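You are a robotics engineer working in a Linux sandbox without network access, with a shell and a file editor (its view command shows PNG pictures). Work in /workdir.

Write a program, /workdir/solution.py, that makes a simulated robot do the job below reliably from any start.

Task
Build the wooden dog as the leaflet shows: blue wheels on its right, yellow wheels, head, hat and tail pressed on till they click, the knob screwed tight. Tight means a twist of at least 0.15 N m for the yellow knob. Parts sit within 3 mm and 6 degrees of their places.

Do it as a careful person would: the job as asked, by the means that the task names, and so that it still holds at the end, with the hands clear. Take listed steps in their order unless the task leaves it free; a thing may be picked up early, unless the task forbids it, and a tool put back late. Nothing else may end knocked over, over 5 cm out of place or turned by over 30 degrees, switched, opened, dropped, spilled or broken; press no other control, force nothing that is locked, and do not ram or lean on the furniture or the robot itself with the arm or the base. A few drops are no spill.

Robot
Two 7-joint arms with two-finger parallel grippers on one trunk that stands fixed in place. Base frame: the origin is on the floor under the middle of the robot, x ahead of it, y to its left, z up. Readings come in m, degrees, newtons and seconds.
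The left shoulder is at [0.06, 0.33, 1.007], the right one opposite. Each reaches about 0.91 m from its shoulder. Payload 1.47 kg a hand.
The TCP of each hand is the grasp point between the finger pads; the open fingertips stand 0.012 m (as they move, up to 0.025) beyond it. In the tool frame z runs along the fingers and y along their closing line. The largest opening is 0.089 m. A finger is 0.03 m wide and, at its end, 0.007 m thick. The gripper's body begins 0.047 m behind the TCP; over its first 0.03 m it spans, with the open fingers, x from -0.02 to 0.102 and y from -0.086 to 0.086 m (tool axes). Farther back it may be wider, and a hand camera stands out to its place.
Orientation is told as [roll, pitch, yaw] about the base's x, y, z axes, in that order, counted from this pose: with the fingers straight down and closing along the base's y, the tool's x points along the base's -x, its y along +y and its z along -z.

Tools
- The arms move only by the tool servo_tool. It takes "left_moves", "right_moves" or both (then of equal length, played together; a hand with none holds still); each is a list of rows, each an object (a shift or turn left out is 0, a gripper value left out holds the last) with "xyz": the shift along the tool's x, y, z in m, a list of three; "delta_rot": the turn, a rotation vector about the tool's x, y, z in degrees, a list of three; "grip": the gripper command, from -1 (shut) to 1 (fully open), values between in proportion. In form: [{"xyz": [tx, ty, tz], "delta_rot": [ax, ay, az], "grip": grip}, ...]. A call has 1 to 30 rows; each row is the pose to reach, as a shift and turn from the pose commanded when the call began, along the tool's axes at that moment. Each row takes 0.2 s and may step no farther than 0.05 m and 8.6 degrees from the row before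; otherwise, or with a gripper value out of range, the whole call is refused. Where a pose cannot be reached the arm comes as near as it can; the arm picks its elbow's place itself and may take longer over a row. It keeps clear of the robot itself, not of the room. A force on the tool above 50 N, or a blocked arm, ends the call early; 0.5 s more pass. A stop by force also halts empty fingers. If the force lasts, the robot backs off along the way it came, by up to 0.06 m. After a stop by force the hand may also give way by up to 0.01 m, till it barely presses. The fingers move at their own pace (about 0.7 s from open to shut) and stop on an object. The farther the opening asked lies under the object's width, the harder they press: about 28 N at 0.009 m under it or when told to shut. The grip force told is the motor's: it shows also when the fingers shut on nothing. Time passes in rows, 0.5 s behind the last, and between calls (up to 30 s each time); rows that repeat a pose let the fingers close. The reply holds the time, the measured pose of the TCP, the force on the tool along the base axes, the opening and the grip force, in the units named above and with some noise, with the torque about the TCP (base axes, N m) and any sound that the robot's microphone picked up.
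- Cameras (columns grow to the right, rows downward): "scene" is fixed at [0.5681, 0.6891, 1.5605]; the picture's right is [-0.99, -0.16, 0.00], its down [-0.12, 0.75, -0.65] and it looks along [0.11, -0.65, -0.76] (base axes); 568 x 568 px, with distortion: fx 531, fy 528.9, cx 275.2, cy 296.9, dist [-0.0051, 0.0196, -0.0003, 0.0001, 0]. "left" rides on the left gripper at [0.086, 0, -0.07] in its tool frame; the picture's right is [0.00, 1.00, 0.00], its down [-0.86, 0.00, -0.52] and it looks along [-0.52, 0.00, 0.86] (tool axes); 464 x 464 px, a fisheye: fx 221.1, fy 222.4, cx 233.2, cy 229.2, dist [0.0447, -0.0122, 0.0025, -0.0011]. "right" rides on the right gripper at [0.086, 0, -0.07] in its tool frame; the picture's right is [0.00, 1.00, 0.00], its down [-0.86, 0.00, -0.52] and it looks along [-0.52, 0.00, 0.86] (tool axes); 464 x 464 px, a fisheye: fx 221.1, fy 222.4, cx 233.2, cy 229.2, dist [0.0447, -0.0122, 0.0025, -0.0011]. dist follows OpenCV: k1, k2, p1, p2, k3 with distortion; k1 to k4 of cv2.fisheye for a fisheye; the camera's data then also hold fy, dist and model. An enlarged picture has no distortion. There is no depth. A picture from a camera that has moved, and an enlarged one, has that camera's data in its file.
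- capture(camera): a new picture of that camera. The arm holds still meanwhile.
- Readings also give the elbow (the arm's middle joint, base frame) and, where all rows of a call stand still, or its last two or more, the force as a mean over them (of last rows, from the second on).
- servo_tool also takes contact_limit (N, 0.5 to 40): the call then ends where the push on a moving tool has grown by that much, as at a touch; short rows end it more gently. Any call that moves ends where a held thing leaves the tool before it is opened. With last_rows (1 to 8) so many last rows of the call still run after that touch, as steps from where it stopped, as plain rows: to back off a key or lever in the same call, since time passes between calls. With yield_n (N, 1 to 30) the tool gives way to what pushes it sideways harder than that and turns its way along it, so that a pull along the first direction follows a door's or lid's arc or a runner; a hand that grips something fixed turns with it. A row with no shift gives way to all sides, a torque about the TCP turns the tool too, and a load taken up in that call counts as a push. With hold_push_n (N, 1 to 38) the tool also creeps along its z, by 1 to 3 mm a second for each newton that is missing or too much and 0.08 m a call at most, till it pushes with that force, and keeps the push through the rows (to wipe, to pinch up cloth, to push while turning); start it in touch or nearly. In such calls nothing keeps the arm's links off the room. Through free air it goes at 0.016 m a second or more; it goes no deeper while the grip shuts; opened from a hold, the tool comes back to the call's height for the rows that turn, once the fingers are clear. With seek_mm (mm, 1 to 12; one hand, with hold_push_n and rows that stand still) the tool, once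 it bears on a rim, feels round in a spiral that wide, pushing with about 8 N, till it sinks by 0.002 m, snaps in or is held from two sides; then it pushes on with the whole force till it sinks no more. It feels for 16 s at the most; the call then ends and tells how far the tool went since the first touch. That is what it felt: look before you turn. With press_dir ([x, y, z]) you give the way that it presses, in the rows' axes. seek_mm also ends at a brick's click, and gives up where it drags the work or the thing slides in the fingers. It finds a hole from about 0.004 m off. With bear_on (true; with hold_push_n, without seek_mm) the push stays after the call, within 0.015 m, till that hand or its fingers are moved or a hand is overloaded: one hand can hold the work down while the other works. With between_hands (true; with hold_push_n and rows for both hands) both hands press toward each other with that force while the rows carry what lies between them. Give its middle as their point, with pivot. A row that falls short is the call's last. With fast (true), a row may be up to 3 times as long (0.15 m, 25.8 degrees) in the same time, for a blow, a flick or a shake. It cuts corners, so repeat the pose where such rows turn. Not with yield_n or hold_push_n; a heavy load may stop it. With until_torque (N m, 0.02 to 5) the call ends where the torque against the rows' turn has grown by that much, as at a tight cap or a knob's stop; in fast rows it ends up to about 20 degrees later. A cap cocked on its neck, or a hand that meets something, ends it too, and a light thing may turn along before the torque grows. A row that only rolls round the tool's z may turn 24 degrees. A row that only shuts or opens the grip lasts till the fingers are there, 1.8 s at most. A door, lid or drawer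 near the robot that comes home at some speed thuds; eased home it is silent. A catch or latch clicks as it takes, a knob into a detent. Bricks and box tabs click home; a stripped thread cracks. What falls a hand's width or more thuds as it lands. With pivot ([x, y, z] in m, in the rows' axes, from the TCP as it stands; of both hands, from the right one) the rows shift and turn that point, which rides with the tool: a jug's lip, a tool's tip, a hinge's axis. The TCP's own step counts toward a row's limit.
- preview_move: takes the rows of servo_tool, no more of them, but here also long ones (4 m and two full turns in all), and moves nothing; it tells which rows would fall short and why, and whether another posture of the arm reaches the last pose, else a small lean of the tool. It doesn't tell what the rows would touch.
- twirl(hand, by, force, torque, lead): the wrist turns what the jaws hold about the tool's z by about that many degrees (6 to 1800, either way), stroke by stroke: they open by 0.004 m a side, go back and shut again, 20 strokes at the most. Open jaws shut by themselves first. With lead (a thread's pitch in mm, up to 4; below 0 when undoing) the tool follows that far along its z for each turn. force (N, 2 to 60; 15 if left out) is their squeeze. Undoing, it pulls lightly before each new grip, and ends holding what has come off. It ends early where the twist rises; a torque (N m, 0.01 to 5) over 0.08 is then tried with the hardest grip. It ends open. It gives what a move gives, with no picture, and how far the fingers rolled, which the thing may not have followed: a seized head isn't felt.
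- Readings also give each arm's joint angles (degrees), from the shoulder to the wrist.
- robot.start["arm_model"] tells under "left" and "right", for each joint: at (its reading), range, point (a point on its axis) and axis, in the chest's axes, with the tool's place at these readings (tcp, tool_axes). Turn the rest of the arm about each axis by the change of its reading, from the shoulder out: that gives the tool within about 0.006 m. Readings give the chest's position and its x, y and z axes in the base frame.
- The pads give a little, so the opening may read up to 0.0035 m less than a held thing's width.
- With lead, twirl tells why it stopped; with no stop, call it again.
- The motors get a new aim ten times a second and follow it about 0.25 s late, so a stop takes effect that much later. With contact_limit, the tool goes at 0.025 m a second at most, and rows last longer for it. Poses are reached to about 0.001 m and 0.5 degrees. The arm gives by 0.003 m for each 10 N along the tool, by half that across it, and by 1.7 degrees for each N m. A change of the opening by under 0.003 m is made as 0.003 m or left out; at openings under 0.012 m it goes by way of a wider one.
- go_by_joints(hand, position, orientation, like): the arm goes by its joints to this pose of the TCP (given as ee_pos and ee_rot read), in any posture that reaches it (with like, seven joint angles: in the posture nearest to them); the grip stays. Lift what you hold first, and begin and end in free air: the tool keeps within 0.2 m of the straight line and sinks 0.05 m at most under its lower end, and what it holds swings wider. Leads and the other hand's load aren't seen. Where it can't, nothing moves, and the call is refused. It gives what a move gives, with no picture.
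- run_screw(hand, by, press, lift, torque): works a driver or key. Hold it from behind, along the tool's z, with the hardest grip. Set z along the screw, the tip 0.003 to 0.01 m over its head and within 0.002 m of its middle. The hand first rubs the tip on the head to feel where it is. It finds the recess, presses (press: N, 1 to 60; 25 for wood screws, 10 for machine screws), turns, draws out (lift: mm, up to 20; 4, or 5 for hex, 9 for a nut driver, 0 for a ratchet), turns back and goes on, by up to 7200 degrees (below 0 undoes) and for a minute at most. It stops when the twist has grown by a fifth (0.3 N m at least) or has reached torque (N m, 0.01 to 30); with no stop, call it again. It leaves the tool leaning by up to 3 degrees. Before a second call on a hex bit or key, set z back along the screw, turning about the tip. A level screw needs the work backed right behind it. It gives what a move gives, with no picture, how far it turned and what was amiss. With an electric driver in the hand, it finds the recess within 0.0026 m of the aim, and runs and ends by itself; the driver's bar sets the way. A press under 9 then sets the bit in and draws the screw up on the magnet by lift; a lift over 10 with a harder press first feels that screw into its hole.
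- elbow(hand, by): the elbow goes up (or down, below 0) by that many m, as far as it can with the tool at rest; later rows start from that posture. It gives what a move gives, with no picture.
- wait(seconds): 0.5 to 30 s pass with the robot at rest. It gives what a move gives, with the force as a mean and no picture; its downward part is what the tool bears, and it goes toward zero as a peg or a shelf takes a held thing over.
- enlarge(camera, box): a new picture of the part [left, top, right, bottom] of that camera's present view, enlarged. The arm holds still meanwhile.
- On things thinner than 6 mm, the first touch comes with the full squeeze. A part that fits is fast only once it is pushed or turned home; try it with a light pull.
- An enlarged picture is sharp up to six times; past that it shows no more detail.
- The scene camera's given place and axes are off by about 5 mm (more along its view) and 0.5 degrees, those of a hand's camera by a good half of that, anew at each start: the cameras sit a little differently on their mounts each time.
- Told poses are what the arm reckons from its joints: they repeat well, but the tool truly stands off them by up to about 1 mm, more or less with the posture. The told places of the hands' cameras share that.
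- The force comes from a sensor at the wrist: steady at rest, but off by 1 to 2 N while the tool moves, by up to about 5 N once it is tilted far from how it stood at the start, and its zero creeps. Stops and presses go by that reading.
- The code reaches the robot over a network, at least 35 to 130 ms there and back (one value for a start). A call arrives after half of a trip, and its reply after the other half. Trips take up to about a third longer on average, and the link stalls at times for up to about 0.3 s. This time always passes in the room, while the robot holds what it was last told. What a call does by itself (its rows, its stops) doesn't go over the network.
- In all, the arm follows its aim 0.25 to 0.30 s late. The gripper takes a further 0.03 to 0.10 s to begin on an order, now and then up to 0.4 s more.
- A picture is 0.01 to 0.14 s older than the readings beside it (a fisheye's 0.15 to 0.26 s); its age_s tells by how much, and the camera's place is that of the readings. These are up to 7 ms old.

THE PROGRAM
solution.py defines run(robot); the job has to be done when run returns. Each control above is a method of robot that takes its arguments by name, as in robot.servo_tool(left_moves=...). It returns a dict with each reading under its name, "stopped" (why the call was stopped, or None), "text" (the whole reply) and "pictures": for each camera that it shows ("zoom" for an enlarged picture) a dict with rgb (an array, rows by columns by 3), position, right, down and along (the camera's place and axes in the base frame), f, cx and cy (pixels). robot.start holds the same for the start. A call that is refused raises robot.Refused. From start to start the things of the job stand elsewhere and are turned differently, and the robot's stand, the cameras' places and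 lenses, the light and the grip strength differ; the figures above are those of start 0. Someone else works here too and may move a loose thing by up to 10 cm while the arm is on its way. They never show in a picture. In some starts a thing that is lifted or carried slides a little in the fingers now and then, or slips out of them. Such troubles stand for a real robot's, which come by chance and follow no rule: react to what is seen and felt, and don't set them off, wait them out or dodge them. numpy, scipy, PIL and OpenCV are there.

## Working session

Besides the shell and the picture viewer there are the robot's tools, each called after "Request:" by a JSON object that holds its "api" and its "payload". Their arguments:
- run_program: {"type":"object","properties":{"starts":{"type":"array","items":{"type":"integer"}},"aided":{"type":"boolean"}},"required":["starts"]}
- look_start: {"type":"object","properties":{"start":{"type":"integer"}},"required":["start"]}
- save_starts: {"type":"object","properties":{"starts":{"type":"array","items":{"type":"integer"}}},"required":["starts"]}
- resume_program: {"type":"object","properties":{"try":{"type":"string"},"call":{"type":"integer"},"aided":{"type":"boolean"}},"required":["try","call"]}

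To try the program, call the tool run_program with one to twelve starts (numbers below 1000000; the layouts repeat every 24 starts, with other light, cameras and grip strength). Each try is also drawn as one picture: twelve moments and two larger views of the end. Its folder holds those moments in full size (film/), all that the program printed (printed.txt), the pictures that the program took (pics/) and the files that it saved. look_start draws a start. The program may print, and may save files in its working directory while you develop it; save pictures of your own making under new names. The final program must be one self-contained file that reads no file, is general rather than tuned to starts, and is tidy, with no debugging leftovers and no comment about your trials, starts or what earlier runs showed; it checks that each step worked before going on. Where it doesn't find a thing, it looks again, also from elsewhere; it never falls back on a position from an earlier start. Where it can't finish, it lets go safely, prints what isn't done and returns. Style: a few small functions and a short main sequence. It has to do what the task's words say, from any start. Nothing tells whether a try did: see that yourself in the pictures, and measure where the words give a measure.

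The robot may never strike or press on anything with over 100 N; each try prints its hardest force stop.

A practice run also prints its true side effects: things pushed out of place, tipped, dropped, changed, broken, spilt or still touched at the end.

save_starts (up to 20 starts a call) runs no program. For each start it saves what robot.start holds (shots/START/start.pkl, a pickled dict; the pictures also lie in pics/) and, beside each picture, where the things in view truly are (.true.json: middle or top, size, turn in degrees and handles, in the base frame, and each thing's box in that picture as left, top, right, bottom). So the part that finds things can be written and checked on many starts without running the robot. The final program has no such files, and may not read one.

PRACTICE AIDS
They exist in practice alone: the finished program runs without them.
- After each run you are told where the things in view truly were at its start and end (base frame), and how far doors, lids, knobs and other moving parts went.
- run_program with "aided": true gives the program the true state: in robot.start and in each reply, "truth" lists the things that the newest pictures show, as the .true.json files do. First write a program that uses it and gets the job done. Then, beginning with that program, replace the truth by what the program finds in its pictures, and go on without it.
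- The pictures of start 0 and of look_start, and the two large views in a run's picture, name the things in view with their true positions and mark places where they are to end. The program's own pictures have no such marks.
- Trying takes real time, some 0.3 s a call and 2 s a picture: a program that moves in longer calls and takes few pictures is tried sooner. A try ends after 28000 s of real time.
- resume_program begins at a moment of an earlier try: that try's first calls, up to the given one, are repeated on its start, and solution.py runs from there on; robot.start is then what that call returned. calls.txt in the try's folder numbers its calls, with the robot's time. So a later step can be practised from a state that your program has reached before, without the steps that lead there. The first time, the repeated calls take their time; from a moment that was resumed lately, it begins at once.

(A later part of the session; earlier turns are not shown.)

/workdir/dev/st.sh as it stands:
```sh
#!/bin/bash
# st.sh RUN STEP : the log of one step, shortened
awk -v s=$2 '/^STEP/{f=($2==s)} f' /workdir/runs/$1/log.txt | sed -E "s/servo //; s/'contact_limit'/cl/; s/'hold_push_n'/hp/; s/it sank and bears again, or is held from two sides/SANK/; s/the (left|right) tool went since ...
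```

Request:
{"api": "run_program", "payload": {"starts": [60,61,62,63,64,65,66,67,68,69,70,71]}}

```text
start 60: the program ran to its end; ended at 1549 s after 752 calls; force stops 0; side effects: none; picture: runs/028_start60/film.png
truly, at the start (base frame, m): wooden dog body middle [0.751, -0.069, 0.751], turned 3.0 degrees; blue wheel with axle middle [0.62, 0.012, 0.742], turned 104.0 degrees; blue wheel with axle middle [0.755, 0.24, 0.747], turned -90.0 degrees; gold dog collar middle [0.747, 0.427, 0.71], turned 19.0 degrees; pair of dog ears middle [0.694, -0.456, 0.725], turned -177.0 degrees; green saddle middle [0.582, -0.106, 0.715], turned 16.0 degrees; little drum middle [0.604, -0.427, 0.723], turned 1.0 degrees; yellow wheel middle [0.635, 0.15, 0.717], turned -90.0 degrees; yellow wheel middle [0.59, 0.232, 0.717], turned 142.0 degrees; wooden dog head middle [0.642, -0.212, 0.733], turned 179.0 degrees; yellow knob middle [0.757, -0.337, 0.721], turned 78.0 degrees; wooden dog tail middle [0.727, 0.353, 0.719], turned 1.0 degrees; little blue hat middle [0.744, -0.266, 0.723], turned -146.0 degrees; tray of wheels middle [0.695, 0.24, 0.712], turned -90.0 degrees
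truly, at the end (base frame, m): wooden dog body middle [0.671, -0.049, 0.762], turned -58.0 degrees; blue wheel with axle middle [0.706, -0.098, 0.729], turned -60.0 degrees; blue wheel with axle middle [0.642, 0.004, 0.729], turned 121.0 degrees; gold dog collar middle [0.636, 0.007, 0.771], turned 4.0 degrees; pair of dog ears middle [0.635, 0.007, 0.806], turned -58.0 degrees; green saddle middle [0.676, -0.055, 0.761], turned -58.0 degrees; little drum middle [0.676, -0.055, 0.784], turned 41.0 degrees; yellow wheel middle [0.612, -0.014, 0.729], turned 121.0 degrees; yellow wheel middle [0.676, -0.116, 0.729], turned -60.0 degrees; wooden dog head middle [0.631, 0.016, 0.805], turned -58.0 degrees; yellow knob middle [0.675, -0.055, 0.808], turned 93.0 degrees; wooden dog tail middle [0.71, -0.111, 0.791], turned 66.0 degrees; little blue hat middle [0.636, 0.007, 0.836], turned -113.0 degrees; tray of dog parts middle [0.695, -0.328, 0.712], turned -87.0 degrees; tray of wheels middle [0.695, 0.24, 0.712], turned -90.0 degrees; middle birch drawer middle [0.681, -0.428, 0.591], slid to 0.0 (shut 0.0, open 0.304)
truly, parts that move: top grey drawer slides from 0 (shut) to 296 (open) mm: 0 at the start, 0 to 0 on the way, 0 at the end; middle birch drawer slides from 0 (shut) to 304 (open) mm: 0 at the start, 0 to 0 on the way, 0 at the end; left birch drawer slides from 0 (shut) to 304 (open) mm: 0 at the start, 0 to 0 on the way, 0 at the end
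Mishap: the left arm was stopped: stopped in row 7 (left hand): the held thing left the tool; the commanded pose is now the measured one
Mishap: the left arm fell short

start 61: the program ran to its end; ended at 1360 s after 696 calls; force stops 0; side effects: none; picture: runs/028_start61/film.png
truly, at the start (base frame, m): wooden dog body middle [0.635, 0.093, 0.751], turned 137.0 degrees; blue wheel with axle middle [0.694, 0.286, 0.747], turned 124.0 degrees; blue wheel with axle middle [0.467, 0.142, 0.742], turned 123.0 degrees; gold dog collar middle [0.602, 0.487, 0.715], turned 123.0 degrees; pair of dog ears middle [0.557, -0.399, 0.723], turned 25.0 degrees; green saddle middle [0.625, -0.101, 0.72], turned 61.0 degrees; little drum middle [0.512, 0.028, 0.718], turned -83.0 degrees; yellow wheel middle [0.505, 0.32, 0.717], turned -59.0 degrees; yellow wheel middle [0.517, 0.411, 0.717], turned 157.0 degrees; wooden dog head middle [0.51, -0.091, 0.733], turned -9.0 degrees; yellow knob middle [0.673, -0.234, 0.721], turned -98.0 degrees; wooden dog tail middle [0.655, 0.475, 0.734], turned -90.0 degrees; little blue hat middle [0.644, -0.183, 0.723], turned 38.0 degrees; tray of wheels middle [0.595, 0.39, 0.712], turned -90.0 degrees; tray of dog parts middle [0.59, -0.19, 0.712], turned -90.0 degrees; left birch drawer middle [0.581, 0.144, 0.591], slid to 0.0 (shut 0.0, open 0.304)
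truly, at the end (base frame, m): wooden dog body middle [0.581, 0.103, 0.762], turned 120.0 degrees; blue wheel with axle middle [0.609, 0.05, 0.729], turned 121.0 degrees; blue wheel with axle middle [0.549, 0.154, 0.729], turned -60.0 degrees; gold dog collar middle [0.614, 0.045, 0.771], turned 138.0 degrees; pair of dog ears middle [0.614, 0.046, 0.806], turned 120.0 degrees; green saddle middle [0.576, 0.11, 0.761], turned 120.0 degrees; little drum middle [0.577, 0.11, 0.784], turned -112.0 degrees; yellow wheel middle [0.639, 0.067, 0.729], turned -59.0 degrees; yellow wheel middle [0.579, 0.171, 0.729], turned -63.0 degrees; wooden dog head middle [0.619, 0.037, 0.805], turned 120.0 degrees; yellow knob middle [0.577, 0.109, 0.809], turned -85.0 degrees; wooden dog tail middle [0.544, 0.167, 0.791], turned -135.0 degrees; little blue hat middle [0.614, 0.045, 0.836], turned 52.0 degrees; tray of wheels middle [0.595, 0.39, 0.712], turned -90.0 degrees; glockenspiel mallet middle [0.712, -0.47, 0.713], turned -90.0 degrees; tray of dog parts middle [0.59, -0.19, 0.712], turned -90.0 degrees
truly, parts that move: left birch drawer slides from 0 (shut) to 304 (open) mm: 0 at the start, 0 to 0 on the way, 0 at the end; top grey drawer slides from 0 (shut) to 296 (open) mm: 0 at the start, 0 to 0 on the way, 0 at the end; middle birch drawer slides from 0 (shut) to 304 (open) mm: 0 at the start, 0 to 0 on the way, 0 at the end

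start 62: the program ran to its end; ended at 1544 s after 730 calls; force stops 0; side effects: none; picture: runs/028_start62/film.png
truly, at the start (base frame, m): wooden dog body middle [0.767, -0.074, 0.751], turned 59.0 degrees; blue wheel with axle middle [0.607, 0.066, 0.742], turned -70.0 degrees; blue wheel with axle middle [0.756, 0.282, 0.747], turned -89.0 degrees; gold dog collar middle [0.679, 0.349, 0.715], turned 136.0 degrees; pair of dog ears middle [0.741, -0.236, 0.727], turned -4.0 degrees; green saddle middle [0.631, -0.297, 0.72], turned -39.0 degrees; little drum middle [0.532, -0.282, 0.718], turned 117.0 degrees; yellow wheel middle [0.531, 0.137, 0.712], turned -2.0 degrees; yellow wheel middle [0.635, 0.24, 0.717], turned -90.0 degrees; wooden dog head middle [0.637, -0.059, 0.728], turned -2.0 degrees; yellow knob middle [0.725, -0.435, 0.721], turned 87.0 degrees; wooden dog tail middle [0.741, 0.362, 0.719], turned -38.0 degrees; little blue hat middle [0.77, -0.348, 0.723], turned -55.0 degrees; tray of wheels middle [0.695, 0.24, 0.712], turned -90.0 degrees
truly, at the end (base frame, m): wooden dog body middle [0.631, 0.208, 0.767], turned -90.0 degrees; blue wheel with axle middle [0.631, 0.148, 0.734], turned 90.0 degrees; blue wheel with axle middle [0.633, 0.268, 0.734], turned 91.0 degrees; gold dog collar middle [0.632, 0.274, 0.776], turned 60.0 degrees; pair of dog ears middle [0.631, 0.274, 0.811], turned -91.0 degrees; green saddle middle [0.631, 0.201, 0.766], turned 89.0 degrees; little drum middle [0.631, 0.2, 0.789], turned 162.0 degrees; yellow wheel middle [0.598, 0.268, 0.734], turned -92.0 degrees; yellow wheel middle [0.596, 0.148, 0.734], turned 90.0 degrees; wooden dog head middle [0.631, 0.284, 0.81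], turned -90.0 degrees; yellow knob middle [0.631, 0.2, 0.814], turned 131.0 degrees; wooden dog tail middle [0.63, 0.134, 0.796], turned -138.0 degrees; little blue hat middle [0.631, 0.274, 0.841], turned -11.0 degrees; tray of dog parts middle [0.69, -0.34, 0.712], turned -90.0 degrees; tray of wheels middle [0.695, 0.24, 0.712], turned -90.0 degrees; middle birch drawer middle [0.681, -0.428, 0.591], slid to 0.0 (shut 0.0, open 0.304)
truly, parts that move: top grey drawer slides from 0 (shut) to 296 (open) mm: 0 at the start, 0 to 0 on the way, 0 at the end; middle birch drawer slides from 0 (shut) to 304 (open) mm: 0 at the start, 0 to 0 on the way, 0 at the end; left birch drawer slides from 0 (shut) to 304 (open) mm: 0 at the start, 0 to 0 on the way, 0 at the end

start 63: the program ran to its end; ended at 1597 s after 769 calls; force stops 0; side effects: none; picture: runs/028_start63/film.png
truly, at the start (base frame, m): wooden dog body middle [0.667, 0.077, 0.751], turned -180.0 degrees; blue wheel with axle middle [0.546, 0.163, 0.742], turned -28.0 degrees; blue wheel with axle middle [0.539, 0.443, 0.747], turned 14.0 degrees; gold dog collar middle [0.491, 0.372, 0.71], turned -115.0 degrees; pair of dog ears middle [0.605, -0.005, 0.723], turned -120.0 degrees; green saddle middle [0.581, -0.259, 0.72], turned -98.0 degrees; little drum middle [0.632, -0.343, 0.723], turned 127.0 degrees; yellow wheel middle [0.62, 0.273, 0.717], turned 168.0 degrees; yellow wheel middle [0.585, 0.34, 0.717], turned -90.0 degrees; wooden dog head middle [0.601, -0.179, 0.733], turned 63.0 degrees; yellow knob middle [0.698, -0.37, 0.721], turned 40.0 degrees; wooden dog tail middle [0.711, 0.457, 0.719], turned 86.0 degrees; little blue hat middle [0.713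, -0.268, 0.723], turned 21.0 degrees; tray of dog parts middle [0.641, -0.245, 0.712], turned -90.0 degrees; tray of wheels middle [0.645, 0.34, 0.712], turned -90.0 degrees; middle birch drawer middle [0.631, -0.328, 0.591], slid to 0.0 (shut 0.0, open 0.304)
truly, at the end (base frame, m): wooden dog body middle [0.598, 0.328, 0.767], turned 90.0 degrees; blue wheel with axle middle [0.595, 0.388, 0.734], turned 90.0 degrees; blue wheel with axle middle [0.595, 0.268, 0.734], turned 89.0 degrees; gold dog collar middle [0.598, 0.262, 0.776], turned 50.0 degrees; pair of dog ears middle [0.598, 0.261, 0.811], turned -90.0 degrees; green saddle middle [0.597, 0.335, 0.766], turned 91.0 degrees; little drum middle [0.597, 0.336, 0.789], turned 172.0 degrees; yellow wheel middle [0.63, 0.389, 0.734], turned -90.0 degrees; yellow wheel middle [0.63, 0.268, 0.734], turned -90.0 degrees; wooden dog head middle [0.598, 0.252, 0.81], turned 90.0 degrees; yellow knob middle [0.597, 0.336, 0.814], turned 144.0 degrees; wooden dog tail middle [0.597, 0.402, 0.796], turned 79.0 degrees; little blue hat middle [0.598, 0.262, 0.841], turned 64.0 degrees; tray of wheels middle [0.645, 0.34, 0.712], turned -90.0 degrees; tray of dog parts middle [0.641, -0.245, 0.712], turned -90.0 degrees; glockenspiel mallet middle [0.762, -0.52, 0.713], turned -90.0 degrees
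truly, parts that move: middle birch drawer slides from 0 (shut) to 304 (open) mm: 0 at the start, 0 to 0 on the way, 0 at the end; left birch drawer slides from 0 (shut) to 304 (open) mm: 0 at the start, 0 to 0 on the way, 0 at the end; top grey drawer slides from 0 (shut) to 296 (open) mm: 0 at the start, 0 to 0 on the way, 0 at the end; middle grey drawer slides from 0 (shut) to 296 (open) mm: 0 at the start, 0 to 0 on the way, 0 at the end
Mishap: the ears is not where it was

start 64: the program ran to its end; ended at 1652 s after 822 calls; force stops 0; side effects: none; picture: runs/028_start64/film.png
truly, at the start (base frame, m): wooden dog body middle [0.687, -0.088, 0.751], turned -18.0 degrees; blue wheel with axle middle [0.74, 0.081, 0.747], turned -18.0 degrees; blue wheel with axle middle [0.538, -0.017, 0.742], turned -118.0 degrees; gold dog collar middle [0.707, 0.299, 0.715], turned -26.0 degrees; pair of dog ears middle [0.739, -0.272, 0.727], turned -65.0 degrees; green saddle middle [0.613, -0.397, 0.72], turned 24.0 degrees; little drum middle [0.609, -0.57, 0.718], turned 80.0 degrees; yellow wheel middle [0.658, 0.12, 0.717], turned -30.0 degrees; yellow wheel middle [0.642, 0.195, 0.717], turned -89.0 degrees; wooden dog head middle [0.602, -0.195, 0.728], turned 78.0 degrees; yellow knob middle [0.693, -0.497, 0.721], turned -158.0 degrees; wooden dog tail middle [0.769, 0.242, 0.719], turned 175.0 degrees; little blue hat middle [0.75, -0.39, 0.723], turned -90.0 degrees; tray of dog parts middle [0.69, -0.39, 0.712], turned -90.0 degrees; tray of wheels middle [0.702, 0.196, 0.712], turned -89.0 degrees
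truly, at the end (base frame, m): wooden dog body middle [0.678, -0.096, 0.762], turned -60.0 degrees; blue wheel with axle middle [0.708, -0.148, 0.729], turned -60.0 degrees; blue wheel with axle middle [0.649, -0.043, 0.729], turned -61.0 degrees; gold dog collar middle [0.646, -0.039, 0.771], turned 3.0 degrees; pair of dog ears middle [0.646, -0.039, 0.806], turned -61.0 degrees; green saddle middle [0.682, -0.103, 0.761], turned -60.0 degrees; little drum middle [0.681, -0.103, 0.784], turned -176.0 degrees; yellow wheel middle [0.678, -0.165, 0.729], turned -61.0 degrees; yellow wheel middle [0.619, -0.06, 0.729], turned -60.0 degrees; wooden dog head middle [0.64, -0.03, 0.805], turned -60.0 degrees; yellow knob middle [0.682, -0.103, 0.809], turned -115.0 degrees; wooden dog tail middle [0.714, -0.16, 0.79], turned -125.0 degrees; little blue hat middle [0.645, -0.039, 0.836], turned -59.0 degrees; tray of dog parts middle [0.69, -0.39, 0.712], turned -90.0 degrees; tray of wheels middle [0.702, 0.196, 0.712], turned -89.0 degrees; middle birch drawer middle [0.681, -0.478, 0.591], slid to 0.0 (shut 0.0, open 0.304)
truly, parts that move: top grey drawer slides from 0 (shut) to 296 (open) mm: 0 at the start, 0 to 0 on the way, 0 at the end; middle birch drawer slides from 0 (shut) to 304 (open) mm: 0 at the start, 0 to 0 on the way, 0 at the end; left birch drawer slides from 0 (shut) to 304 (open) mm: 0 at the start, 0 to 0 on the way, 0 at the end
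Mishap: the blue wheel is not where it should be

start 65: the program ran to its end; ended at 1499 s after 773 calls; force stops 0; side effects: none; picture: runs/028_start65/film.png
truly, at the start (base frame, m): wooden dog body middle [0.704, 0.034, 0.751], turned 120.0 degrees; blue wheel with axle middle [0.575, 0.066, 0.742], turned -57.0 degrees; blue wheel with axle middle [0.643, 0.366, 0.747], turned 85.0 degrees; gold dog collar middle [0.695, 0.501, 0.71], turned 93.0 degrees; pair of dog ears middle [0.642, -0.126, 0.725], turned 168.0 degrees; green saddle middle [0.513, -0.383, 0.718], turned -98.0 degrees; little drum middle [0.536, -0.062, 0.718], turned 94.0 degrees; yellow wheel middle [0.591, 0.222, 0.717], turned -103.0 degrees; yellow wheel middle [0.573, 0.323, 0.717], turned 89.0 degrees; wooden dog head middle [0.561, -0.201, 0.733], turned 82.0 degrees; yellow knob middle [0.669, -0.392, 0.721], turned 86.0 degrees; wooden dog tail middle [0.705, 0.375, 0.734], turned -90.0 degrees; little blue hat middle [0.703, -0.288, 0.723], turned -93.0 degrees; tray of wheels middle [0.645, 0.29, 0.712], turned -90.0 degrees; tray of dog parts middle [0.643, -0.285, 0.712], turned -93.0 degrees
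truly, at the end (base frame, m): wooden dog body middle [0.592, 0.036, 0.762], turned 105.0 degrees; blue wheel with axle middle [0.574, 0.093, 0.729], turned -75.0 degrees; blue wheel with axle middle [0.604, -0.022, 0.729], turned 105.0 degrees; gold dog collar middle [0.609, -0.028, 0.771], turned 48.0 degrees; pair of dog ears middle [0.613, -0.045, 0.806], turned 105.0 degrees; green saddle middle [0.591, 0.044, 0.761], turned -75.0 degrees; little drum middle [0.59, 0.044, 0.784], turned 95.0 degrees; yellow wheel middle [0.608, 0.103, 0.729], turned -75.0 degrees; yellow wheel middle [0.638, -0.013, 0.729], turned 105.0 degrees; wooden dog head middle [0.611, -0.037, 0.805], turned 105.0 degrees; yellow knob middle [0.59, 0.044, 0.809], turned 43.0 degrees; wooden dog tail middle [0.574, 0.108, 0.791], turned -105.0 degrees; little blue hat middle [0.609, -0.028, 0.836], turned -69.0 degrees; tray of wheels middle [0.645, 0.29, 0.712], turned -90.0 degrees; tray of dog parts middle [0.643, -0.285, 0.712], turned -93.0 degrees; glockenspiel mallet middle [0.762, -0.57, 0.713], turned -90.0 degrees
truly, parts that move: top grey drawer slides from 0 (shut) to 296 (open) mm: 0 at the start, 0 to 0 on the way, 0 at the end; left birch drawer slides from 0 (shut) to 304 (open) mm: 0 at the start, 0 to 0 on the way, 0 at the end; middle birch drawer slides from 0 (shut) to 304 (open) mm: 0 at the start, 0 to 0 on the way, 0 at the end
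Mishap: the blue wheel is not where it was

start 66: the program ran to its end; ended at 1475 s after 698 calls; force stops 0; side effects: none; picture: runs/028_start66/film.png
truly, at the start (base frame, m): wooden dog body middle [0.711, -0.102, 0.751], turned -109.0 degrees; blue wheel with axle middle [0.579, -0.057, 0.742], turned 46.0 degrees; blue wheel with axle middle [0.724, 0.19, 0.747], turned -93.0 degrees; gold dog collar middle [0.642, 0.328, 0.715], turned 64.0 degrees; pair of dog ears middle [0.54, -0.166, 0.723], turned 108.0 degrees; green saddle middle [0.596, -0.502, 0.72], turned 0.0 degrees; little drum middle [0.594, -0.609, 0.718], turned 5.0 degrees; yellow wheel middle [0.594, 0.134, 0.717], turned 159.0 degrees; yellow wheel middle [0.606, 0.246, 0.717], turned -26.0 degrees; wooden dog head middle [0.58, -0.338, 0.733], turned 15.0 degrees; yellow knob middle [0.673, -0.494, 0.721], turned -63.0 degrees; wooden dog tail middle [0.709, 0.287, 0.719], turned 175.0 degrees; little blue hat middle [0.701, -0.385, 0.723], turned -89.0 degrees; tray of dog parts middle [0.641, -0.386, 0.712], turned -89.0 degrees; tray of wheels middle [0.66, 0.213, 0.712], turned -86.0 degrees; left birch drawer middle [0.631, -0.056, 0.591], slid to 0.0 (shut 0.0, open 0.304)
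truly, at the end (base frame, m): wooden dog body middle [0.635, -0.092, 0.762], turned -61.0 degrees; blue wheel with axle middle [0.666, -0.144, 0.729], turned -61.0 degrees; blue wheel with axle middle [0.608, -0.039, 0.729], turned 119.0 degrees; gold dog collar middle [0.603, -0.035, 0.771], turned 114.0 degrees; pair of dog ears middle [0.602, -0.034, 0.806], turned -61.0 degrees; green saddle middle [0.639, -0.1, 0.761], turned 119.0 degrees; little drum middle [0.639, -0.1, 0.784], turned 63.0 degrees; yellow wheel middle [0.635, -0.161, 0.729], turned -24.0 degrees; yellow wheel middle [0.577, -0.056, 0.729], turned 120.0 degrees; wooden dog head middle [0.598, -0.026, 0.805], turned -61.0 degrees; yellow knob middle [0.639, -0.099, 0.809], turned 23.0 degrees; wooden dog tail middle [0.671, -0.157, 0.791], turned 71.0 degrees; little blue hat middle [0.603, -0.035, 0.836], turned -60.0 degrees; tray of dog parts middle [0.641, -0.386, 0.712], turned -89.0 degrees; tray of wheels middle [0.66, 0.213, 0.712], turned -86.0 degrees; middle birch drawer middle [0.631, -0.478, 0.591], slid to 0.0 (shut 0.0, open 0.304)
truly, parts that move: left birch drawer slides from 0 (shut) to 304 (open) mm: 0 at the start, 0 to 0 on the way, 0 at the end; top grey drawer slides from 0 (shut) to 296 (open) mm: 0 at the start, 0 to 0 on the way, 0 at the end; middle birch drawer slides from 0 (shut) to 304 (open) mm: 0 at the start, 0 to 0 on the way, 0 at the end

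start 67: the program ran to its end; ended at 1522 s after 781 calls; force stops 0; side effects: none; picture: runs/028_start67/film.png
truly, at the start (base frame, m): wooden dog body middle [0.702, 0.014, 0.751], turned 84.0 degrees; blue wheel with axle middle [0.619, 0.027, 0.742], turned 28.0 degrees; blue wheel with axle middle [0.736, 0.375, 0.747], turned 19.0 degrees; gold dog collar middle [0.58, 0.37, 0.715], turned -152.0 degrees; pair of dog ears middle [0.563, -0.332, 0.725], turned 122.0 degrees; green saddle middle [0.587, -0.063, 0.715], turned 45.0 degrees; little drum middle [0.613, -0.407, 0.723], turned -27.0 degrees; yellow wheel middle [0.648, 0.221, 0.717], turned 106.0 degrees; yellow wheel middle [0.6, 0.295, 0.717], turned -19.0 degrees; wooden dog head middle [0.671, -0.193, 0.733], turned -67.0 degrees; yellow knob middle [0.769, -0.386, 0.721], turned -85.0 degrees; wooden dog tail middle [0.739, 0.435, 0.719], turned -8.0 degrees; little blue hat middle [0.75, -0.29, 0.723], turned -90.0 degrees; tray of dog parts middle [0.69, -0.29, 0.712], turned -90.0 degrees
truly, at the end (base frame, m): wooden dog body middle [0.661, 0.296, 0.767], turned 76.0 degrees; blue wheel with axle middle [0.674, 0.355, 0.734], turned 76.0 degrees; blue wheel with axle middle [0.645, 0.239, 0.734], turned 77.0 degrees; gold dog collar middle [0.646, 0.232, 0.776], turned -165.0 degrees; pair of dog ears middle [0.646, 0.232, 0.811], turned -104.0 degrees; green saddle middle [0.663, 0.304, 0.766], turned 76.0 degrees; little drum middle [0.663, 0.304, 0.789], turned -177.0 degrees; yellow wheel middle [0.708, 0.347, 0.734], turned 77.0 degrees; yellow wheel middle [0.679, 0.23, 0.734], turned -104.0 degrees; wooden dog head middle [0.643, 0.223,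 0.81], turned 76.0 degrees; yellow knob middle [0.663, 0.304, 0.814], turned -69.0 degrees; wooden dog tail middle [0.679, 0.368, 0.796], turned 110.0 degrees; little blue hat middle [0.645, 0.232, 0.841], turned -44.0 degrees; tray of wheels middle [0.682, 0.304, 0.712], turned -90.0 degrees; tray of dog parts middle [0.69, -0.29, 0.712], turned -90.0 degrees; glockenspiel mallet middle [0.812, -0.57, 0.713], turned -90.0 degrees
truly, parts that move: top grey drawer slides from 0 (shut) to 296 (open) mm: 0 at the start, 0 to 0 on the way, 0 at the end; middle birch drawer slides from 0 (shut) to 304 (open) mm: 0 at the start, 0 to 0 on the way, 0 at the end; left birch drawer slides from 0 (shut) to 304 (open) mm: 0 at the start, 0 to 0 on the way, 0 at the end; middle grey drawer slides from 0 (shut) to 296 (open) mm: 0 at the start, 0 to 0 on the way, 0 at the end

start 68: the program ran to its end; ended at 1614 s after 788 calls; force stops 0; side effects: none; picture: runs/028_start68/film.png
truly, at the start (base frame, m): wooden dog body middle [0.712, 0.025, 0.751], turned -103.0 degrees; blue wheel with axle middle [0.741, 0.225, 0.747], turned 88.0 degrees; blue wheel with axle middle [0.705, 0.34, 0.747], turned -90.0 degrees; gold dog collar middle [0.504, 0.088, 0.71], turned -118.0 degrees; pair of dog ears middle [0.592, 0.062, 0.723], turned -112.0 degrees; green saddle middle [0.503, -0.289, 0.718], turned -98.0 degrees; little drum middle [0.603, -0.355, 0.723], turned 82.0 degrees; yellow wheel middle [0.538, 0.305, 0.717], turned 7.0 degrees; yellow wheel middle [0.583, 0.394, 0.717], turned -139.0 degrees; wooden dog head middle [0.588, -0.13, 0.734], turned -21.0 degrees; yellow knob middle [0.719, -0.304, 0.721], turned 137.0 degrees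; wooden dog tail middle [0.649, 0.518, 0.714], turned 50.0 degrees; little blue hat middle [0.7, -0.24, 0.723], turned -90.0 degrees; tray of dog parts middle [0.64, -0.24, 0.712], turned -90.0 degrees
truly, at the end (base frame, m): wooden dog body middle [0.606, 0.327, 0.767], turned -90.0 degrees; blue wheel with axle middle [0.607, 0.267, 0.734], turned -90.0 degrees; blue wheel with axle middle [0.607, 0.387, 0.734], turned 91.0 degrees; gold dog collar middle [0.606, 0.393, 0.776], turned -88.0 degrees; pair of dog ears middle [0.606, 0.393, 0.811], turned 91.0 degrees; green saddle middle [0.606, 0.318, 0.766], turned -90.0 degrees; little drum middle [0.606, 0.318, 0.789], turned -172.0 degrees; yellow wheel middle [0.572, 0.267, 0.734], turned -91.0 degrees; yellow wheel middle [0.572, 0.386, 0.734], turned 91.0 degrees; wooden dog head middle [0.606, 0.403, 0.81], turned -90.0 degrees; yellow knob middle [0.606, 0.319, 0.814], turned 127.0 degrees; wooden dog tail middle [0.606, 0.253, 0.796], turned -103.0 degrees; little blue hat middle [0.606, 0.393, 0.841], turned -48.0 degrees; tray of wheels middle [0.645, 0.34, 0.712], turned -90.0 degrees; tray of dog parts middle [0.64, -0.24, 0.712], turned -90.0 degrees; glockenspiel mallet middle [0.762, -0.52, 0.713], turned -90.0 degrees
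truly, parts that move: left birch drawer slides from 0 (shut) to 304 (open) mm: 0 at the start, 0 to 0 on the way, 0 at the end; top grey drawer slides from 0 (shut) to 296 (open) mm: 0 at the start, 0 to 0 on the way, 0 at the end; middle birch drawer slides from 0 (shut) to 304 (open) mm: 0 at the start, 0 to 0 on the way, 0 at the end; middle grey drawer slides from 0 (shut) to 296 (open) mm: 0 at the start, 0 to 0 on the way, 0 at the end
Mishap: the grip on the knob missed
Mishap: the right arm found no way: it found no way there; nothing moved

start 69: the program ran to its end; ended at 1497 s after 731 calls; force stops 0; side effects: none; picture: runs/028_start69/film.png
truly, at the start (base frame, m): wooden dog body middle [0.718, 0.053, 0.751], turned 82.0 degrees; blue wheel with axle middle [0.62, 0.096, 0.742], turned 74.0 degrees; blue wheel with axle middle [0.712, 0.352, 0.747], turned 165.0 degrees; gold dog collar middle [0.665, 0.537, 0.71], turned 90.0 degrees; pair of dog ears middle [0.519, -0.015, 0.723], turned -97.0 degrees; green saddle middle [0.709, -0.202, 0.72], turned 160.0 degrees; little drum middle [0.686, -0.457, 0.718], turned -177.0 degrees; yellow wheel middle [0.553, 0.27, 0.717], turned -43.0 degrees; yellow wheel middle [0.575, 0.348, 0.717], turned 12.0 degrees; wooden dog head middle [0.594, -0.136, 0.733], turned -99.0 degrees; yellow knob middle [0.714, -0.355, 0.721], turned 62.0 degrees; wooden dog tail middle [0.668, 0.428, 0.719], turned -156.0 degrees; little blue hat middle [0.702, -0.269, 0.723], turned -86.0 degrees; tray of dog parts middle [0.64, -0.24, 0.712], turned -90.0 degrees; tray of wheels middle [0.656, 0.334, 0.712], turned -90.0 degrees; blue cylinder block middle [0.858, -0.243, 0.724], turned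 -73.0 degrees
truly, at the end (base frame, m): wooden dog body middle [0.62, 0.048, 0.762], turned 121.0 degrees; blue wheel with axle middle [0.587, 0.099, 0.729], turned 122.0 degrees; blue wheel with axle middle [0.648, -0.005, 0.729], turned -59.0 degrees; gold dog collar middle [0.654, -0.008, 0.771], turned 48.0 degrees; pair of dog ears middle [0.655, -0.008, 0.806], turned -59.0 degrees; green saddle middle [0.616, 0.055, 0.761], turned -59.0 degrees; little drum middle [0.616, 0.055, 0.784], turned -132.0 degrees; yellow wheel middle [0.617, 0.117, 0.729], turned -58.0 degrees; yellow wheel middle [0.678, 0.013, 0.729], turned 121.0 degrees; wooden dog head middle [0.659, -0.017, 0.805], turned 121.0 degrees; yellow knob middle [0.616, 0.055, 0.809], turned 154.0 degrees; wooden dog tail middle [0.582, 0.112, 0.79], turned 48.0 degrees; little blue hat middle [0.654, -0.008, 0.836], turned -54.0 degrees; tray of wheels middle [0.656, 0.334, 0.712], turned -90.0 degrees; tray of dog parts middle [0.64, -0.24, 0.712], turned -90.0 degrees; glockenspiel mallet middle [0.762, -0.52, 0.713], turned -90.0 degrees
truly, parts that move: left birch drawer slides from 0 (shut) to 304 (open) mm: 0 at the start, 0 to 0 on the way, 0 at the end; top grey drawer slides from 0 (shut) to 296 (open) mm: 0 at the start, 0 to 0 on the way, 0 at the end; middle birch drawer slides from 0 (shut) to 304 (open) mm: 0 at the start, 0 to 0 on the way, 0 at the end; middle grey drawer slides from 0 (shut) to 296 (open) mm: 0 at the start, 0 to 0 on the way, 0 at the end
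Mishap: the blue wheel is not where it was

start 70: the program ran to its end; ended at 1437 s after 722 calls; force stops 0; side effects: none; picture: runs/028_start70/film.png
truly, at the start (base frame, m): wooden dog body middle [0.705, -0.057, 0.751], turned 140.0 degrees; blue wheel with axle middle [0.725, 0.075, 0.747], turned 126.0 degrees; blue wheel with axle middle [0.587, 0.372, 0.742], turned 48.0 degrees; gold dog collar middle [0.558, 0.292, 0.715], turned 2.0 degrees; pair of dog ears middle [0.496, -0.491, 0.725], turned -62.0 degrees; green saddle middle [0.492, -0.342, 0.718], turned 83.0 degrees; little drum middle [0.577, -0.184, 0.718], turned 54.0 degrees; yellow wheel middle [0.553, 0.1, 0.717], turned -99.0 degrees; yellow wheel middle [0.562, 0.181, 0.717], turned 153.0 degrees; wooden dog head middle [0.577, -0.306, 0.738], turned -70.0 degrees; yellow knob middle [0.648, -0.522, 0.721], turned -12.0 degrees; wooden dog tail middle [0.696, 0.365, 0.714], turned 34.0 degrees; little blue hat middle [0.721, -0.457, 0.723], turned -62.0 degrees; tray of dog parts middle [0.64, -0.39, 0.712], turned -90.0 degrees; blue stacking ring middle [0.835, -0.27, 0.714], turned -90.0 degrees; tray of wheels middle [0.645, 0.19, 0.712], turned -90.0 degrees
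truly, at the end (base frame, m): wooden dog body middle [0.64, -0.096, 0.762], turned -59.0 degrees; blue wheel with axle middle [0.671, -0.146, 0.729], turned -60.0 degrees; blue wheel with axle middle [0.61, -0.044, 0.729], turned -60.0 degrees; gold dog collar middle [0.606, -0.039, 0.771], turned 63.0 degrees; pair of dog ears middle [0.606, -0.039, 0.806], turned -59.0 degrees; green saddle middle [0.644, -0.102, 0.761], turned -59.0 degrees; little drum middle [0.643, -0.103, 0.784], turned 54.0 degrees; yellow wheel middle [0.641, -0.164, 0.729], turned 120.0 degrees; yellow wheel middle [0.58, -0.062, 0.729], turned -59.0 degrees; wooden dog head middle [0.601, -0.03, 0.805], turned -59.0 degrees; yellow knob middle [0.644, -0.102, 0.809], turned 79.0 degrees; wooden dog tail middle [0.677, -0.159, 0.791], turned 164.0 degrees; little blue hat middle [0.606, -0.039, 0.836], turned -15.0 degrees; tray of dog parts middle [0.64, -0.39, 0.712], turned -90.0 degrees; tray of wheels middle [0.645, 0.19, 0.712], turned -90.0 degrees; middle birch drawer middle [0.631, -0.478, 0.591], slid to 0.0 (shut 0.0, open 0.304)
truly, parts that move: top grey drawer slides from 0 (shut) to 296 (open) mm: 0 at the start, 0 to 0 on the way, 0 at the end; middle birch drawer slides from 0 (shut) to 304 (open) mm: 0 at the start, 0 to 0 on the way, 0 at the end; left birch drawer slides from 0 (shut) to 304 (open) mm: 0 at the start, 0 to 0 on the way, 0 at the end

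start 71: the program ran to its end; ended at 1510 s after 754 calls; force stops 0; side effects: none; picture: runs/028_start71/film.png
truly, at the start (base frame, m): wooden dog body middle [0.719, 0.107, 0.751], turned -104.0 degrees; blue wheel with axle middle [0.558, 0.159, 0.742], turned 75.0 degrees; blue wheel with axle middle [0.697, 0.375, 0.747], turned -7.0 degrees; gold dog collar middle [0.638, 0.495, 0.715], turned -103.0 degrees; pair of dog ears middle [0.528, -0.133, 0.727], turned -178.0 degrees; green saddle middle [0.632, -0.422, 0.715], turned 57.0 degrees; little drum middle [0.566, 0.039, 0.718], turned -11.0 degrees; yellow wheel middle [0.585, 0.3, 0.717], turned -90.0 degrees; yellow wheel middle [0.551, 0.373, 0.717], turned 93.0 degrees; wooden dog head middle [0.617, -0.071, 0.733], turned 154.0 degrees; yellow knob middle [0.724, -0.232, 0.721], turned 111.0 degrees; wooden dog tail middle [0.698, 0.447, 0.719], turned 49.0 degrees; little blue hat middle [0.693, -0.174, 0.723], turned 166.0 degrees; tray of dog parts middle [0.64, -0.19, 0.712], turned -90.0 degrees
truly, at the end (base frame, m): wooden dog body middle [0.646, 0.105, 0.762], turned -76.0 degrees; blue wheel with axle middle [0.662, 0.047, 0.729], turned -76.0 degrees; blue wheel with axle middle [0.633, 0.164, 0.729], turned -76.0 degrees; gold dog collar middle [0.631, 0.17, 0.771], turned 180.0 degrees; pair of dog ears middle [0.631, 0.169, 0.806], turned 104.0 degrees; green saddle middle [0.648, 0.097, 0.761], turned 104.0 degrees; little drum middle [0.648, 0.098, 0.784], turned -11.0 degrees; yellow wheel middle [0.628, 0.039, 0.729], turned 104.0 degrees; yellow wheel middle [0.599, 0.156, 0.729], turned -76.0 degrees; wooden dog head middle [0.628, 0.179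, 0.805], turned -76.0 degrees; yellow knob middle [0.648, 0.098, 0.809], turned 109.0 degrees; wooden dog tail middle [0.665, 0.034, 0.791], turned 71.0 degrees; little blue hat middle [0.63, 0.169, 0.836], turned -160.0 degrees; tray of wheels middle [0.645, 0.39, 0.712], turned -90.0 degrees; glockenspiel mallet middle [0.762, -0.47, 0.713], turned -90.0 degrees; tray of dog parts middle [0.64, -0.19, 0.712], turned -90.0 degrees
truly, parts that move: left birch drawer slides from 0 (shut) to 304 (open) mm: 0 at the start, 0 to 0 on the way, 0 at the end; top grey drawer slides from 0 (shut) to 296 (open) mm: 0 at the start, 0 to 0 on the way, 0 at the end; middle birch drawer slides from 0 (shut) to 304 (open) mm: 0 at the start, 0 to 0 on the way, 0 at the end
```

```bash
cd /workdir; bash dev/st.sh 028_start65 11 200; bash dev/st.sh 028_start65 12 200; cat /tmp/r0 /tmp/r1
```

```text
STEP 11 putting the ears on call 648
 #651 t1291 r {cl: 6} [ 622.8 -133.   799.5] F [0.0, -1.0, 0.2] w0.0 g22  
 v74 search ears 0.78 [ 642.42 -124.84  706.41] up [-0.  0.  1.]
 PICK ears right lean 15 -> 15 w58 tcp [-14.1    0.    37.98] to [613.52 -46.25 789.74] [0.   0.01 1.  ]
 #657 t1308 r {cl: 6} [ 656.  -128.   743.8] F [-0.1, -0.8, -0.2] w69.9 g0  
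 #661 t1317 r {cl: 6} [617.7 -60.2 869.9] F [-0.2, -0.9, 0.1] w60.0 g28  
 v75 fit red 37 share 0.84 at [594.07  27.11 718.47] moved [-1.29  9.88  1.47  0.44 -0.12 -0.48]
 v76 fit brown 4 share 0.46 at [611.51 -46.58 834.94] moved [0.76 1.71 3.13 3.27 1.75 0.59]
 v76 fit brown 4 share 0.61 at [612.76 -51.43 830.25] moved [-4.25  1.67 -1.56  3.55 22.93  1.6 ]
 #667 t1324 r {cl: 3} [615.8 -60.3 854.8] F [0.3, -0.5, -0.6] w60.0 g27  
 #672 t1333 r {cl: 5} [617.2 -61.2 829.2] F [0.1, -0.5, 0.2] w60.0 g27 21: TOUCH 
 #673 t1341 r {hp: 10, 'seek_mm': 3} [613.5 -57.5 821.4] F [0.4, -0.9, 0.9] w59.3 g26 3: SANK : [-0.0042, 0.0034, -0.0075]
 #674 t1342 r {cl: 3} [613.7 -57.5 821.2] F [0.2, -0.9, 2.8] w59.3 g26  
 v77 fit red 37 share 0.75 at [591.58  37.74 718.9 ] moved [-2.43 10.83  1.9   0.43 -0.2  -0.86]
 v78 fit brown 4 share 0.43 at [607.12 -25.46 787.34] moved [-0.23  1.36 -3.13  0.33  0.36  2.41]
 SEATED ears True [ 1.36 -0.09 -3.14  0.29 -0.42  2.41]
STEP 12 putting the hat on call 680
 v79 search hat 0.82 [ 702.17 -286.27  710.14] up [-0.  0.  1.]
 PICK hat right lean 0 -> 0 w24 tcp [ 0.    0.   28.43] to [607.23 -27.08 825.47] [0.01 0.   1.  ]
 #688 t1364 r {cl: 6} [ 702.5 -286.   738.7] F [-0.3, -1.1, 0.0] w35.2 g0  
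 v80 fit red 41 share 0.71 at [589.77  38.06 717.97] moved [-1.73  0.5   0.97  0.2   0.19  0.46]
 v81 fit blue 2 share 0.80 at [606.94 -27.87 848.36] moved [ 0.45 -0.05  0.89 -0.47 -0.18  0.02]
 #697 t1377 r {cl: 3} [606.9 -25.5 865.2] F [0.0, -1.1, -0.3] w23.6 g28  
 #702 t1383 r {cl: 5} [607.5 -24.9 861.6] F [0.1, -1.4, 0.0] w23.6 g29 6: TOUCH 
 #707 t1389 r {cl: 5} [609.  -26.3 861.3] F [0.1, -0.8, -0.1] w23.6 g28 8: TOUCH 
 #712 t1396 r {cl: 5} [608.  -25.5 860.4] F [0.1, -0.7, 0.0] w23.6 g28 6: TOUCH 
 #713 t1410 r {hp: 10, 'seek_mm': 3} [608.7 -24.4 851.6] F [-0.7, -1.3, 1.5] w23.6 g28 3: SANK : [-0.0003, 0.0, -0.0049]
 #714 t1411 r {cl: 3} [608.6 -24.4 851.5] F [-0.1, -1.2, 2.2] w23.6 g28  
 v82 fit red 41 share 0.72 at [590.03  38.31 717.77] moved [0.18 0.33 0.77 0.26 0.13 0.72]
 v83 fit blue 2 share 0.87 at [607.4  -26.35 826.96] moved [-0.23 -0.48  0.51 -0.18  0.93 -0.33]
 SEATED hat True [-0.44 -0.3   2.52  0.31  0.9  -0.33]
 #724 t1425 r {cl: 3} [607.6 -26.4 875.4] F [-0.4, -1.2, 0.8] w0.0 g23 15: TOUCH 
 #725 t1426 r {hp: 8} [608.4 -24.9 873.9] F [-1.5, -1.3, 7.5] w0.0 g22  heard: snap
 v84 fit red 41 share 0.73 at [590.56  38.05 717.75] moved [ 0.47 -0.14  0.75  0.23  0.18  0.19]
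027_start48 23 body CHANGED 0.74 [525.52  75.81 730.22] [-0.  1.  0.] -> 0.75 d1.02 [576.  70. 737.] [-0.08  1.   -0.02]
027_start50 28 body CHANGED 0.72 [555.48 203.56 734.01] [0. 1. 0.] -> 0.74 d0.90 [605. 196. 738.] [-0.11  0.99 -0.01]
027_start50 37 body CHANGED 0.72 [555.36 203.68 734.02] [0. 1. 0.] -> 0.74 d0.94 [605. 196. 738.] [-0.11  0.99 -0.01]
027_start50 67 body CHANGED 0.21 [536.44 722.2  717.04] [0. 0. 1.] -> 0.21 d0.37 [502. 660. 743.] [0. 1. 0.]
211 searches, 9.0 s each
027_start49 63 head CHANGED 0.84 [ 535.58 -337.08  733.08] [ 0. -1. -0.] -> 0.84 d0.79 [ 575. -352.  733.] [ 0. -1.  0.]
027_start49 68 head CHANGED 0.80 [ 535.45 -337.4   733.  ] [ 0. -1. -0.] -> 0.84 d0.77 [ 575. -353.  733.] [ 0. -1.  0.]
027_start49 73 head CHANGED 0.80 [ 535.24 -337.32  733.05] [ 0. -1. -0.] -> 0.84 d0.78 [ 574. -353.  733.] [ 0. -1.  0.]
027_start49 78 head CHANGED 0.80 [ 535.64 -336.96  733.1 ] [ 0. -1. -0.] -> 0.84 d0.75 [ 575. -353.  733.] [ 0. -1.  0.]
027_start49 83 head CHANGED 0.79 [ 535.05 -337.1   733.14] [ 0. -1. -0.] -> 0.84 d0.78 [ 574. -353.  733.] [ 0. -1.  0.]
027_start53 19 body CHANGED 0.88 [745.09  57.75 729.31] [-0.  1. -0.] -> 0.78 d0.97 [745.  58. 729.] [ 0. -1.  0.]
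027_start53 28 body CHANGED 0.87 [746.17  57.5  729.1 ] [-0.01  1.    0.  ] -> 0.78 d0.98 [746.  58. 729.] [ 0. -1.  0.]
027_start53 37 body CHANGED 0.87 [746.5   57.57 729.28] [-0.  1. -0.] -> 0.78 d0.96 [747.  58. 729.] [ 0. -1.  0.]
027_start53 46 body CHANGED 0.87 [746.47  57.29 729.43] [-0.  1. -0.] -> 0.78 d0.98 [746.  57. 729.] [ 0. -1.  0.]
027_start55 31 body         0.20 [556.95 618.68 743.05] [-0.  1.  0.] -> 0.20 d0.44 [557. 619. 743.] [0. 1. 0.]
027_start55 72 head CHANGED 0.78 [ 674.43 -189.12  732.95] [ 0.  1. -0.] -> 0.80 d0.82 [ 674. -189.  733.] [ 0. -1.  0.]
027_start55 77 head CHANGED 0.78 [ 674.49 -189.05  733.25] [ 0.  1. -0.] -> 0.81 d0.82 [ 674. -189.  733.] [ 0. -1.  0.]
027_start55 82 head CHANGED 0.72 [ 634.17 -195.71  732.54] [ 0. -1.  0.] -> 0.75 d0.77 [ 676. -191.  733.] [ 0. -1.  0.]
027_start55 87 head CHANGED 0.79 [ 634.09 -195.8   732.95] [ 0. -1.  0.] -> 0.84 d0.85 [ 676. -191.  733.] [ 0. -1.  0.]
027_start55 92 head CHANGED 0.79 [ 634.28 -195.88  732.88] [ 0. -1.  0.] -> 0.84 d0.82 [ 676. -191.  733.] [ 0. -1.  0.]
027_start57 90 head CHANGED 0.81 [ 589.75 -325.63  733.24] [ 0.  1. -0.] -> 0.86 d0.71 [ 590. -326.  733.] [ 0. -1.  0.]
027_start57 95 head CHANGED 0.80 [ 588.72 -325.91  733.22] [ 0.  1. -0.] -> 0.86 d0.73 [ 589. -326.  733.] [ 0. -1.  0.]
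027_start57 100 head CHANGED 0.80 [ 587.04 -326.9   733.2 ] [ 0.  1. -0.] -> 0.85 d0.74 [ 587. -327.  733.] [ 0. -1.  0.]
027_start57 134 hat         0.41 [ 888.47 -262.86  716.82] [-1.  0. -0.] -> 0.41 d-0.19 [ 888. -263.  717.] [-1.  0.  0.]
027_start59 73 head CHANGED 0.72 [657.87 -81.81 728.  ] [0. 1. 0.] -> 0.78 d0.94 [643. -43. 728.] [0. 1. 0.]
160 searches, 11.6 s each
```

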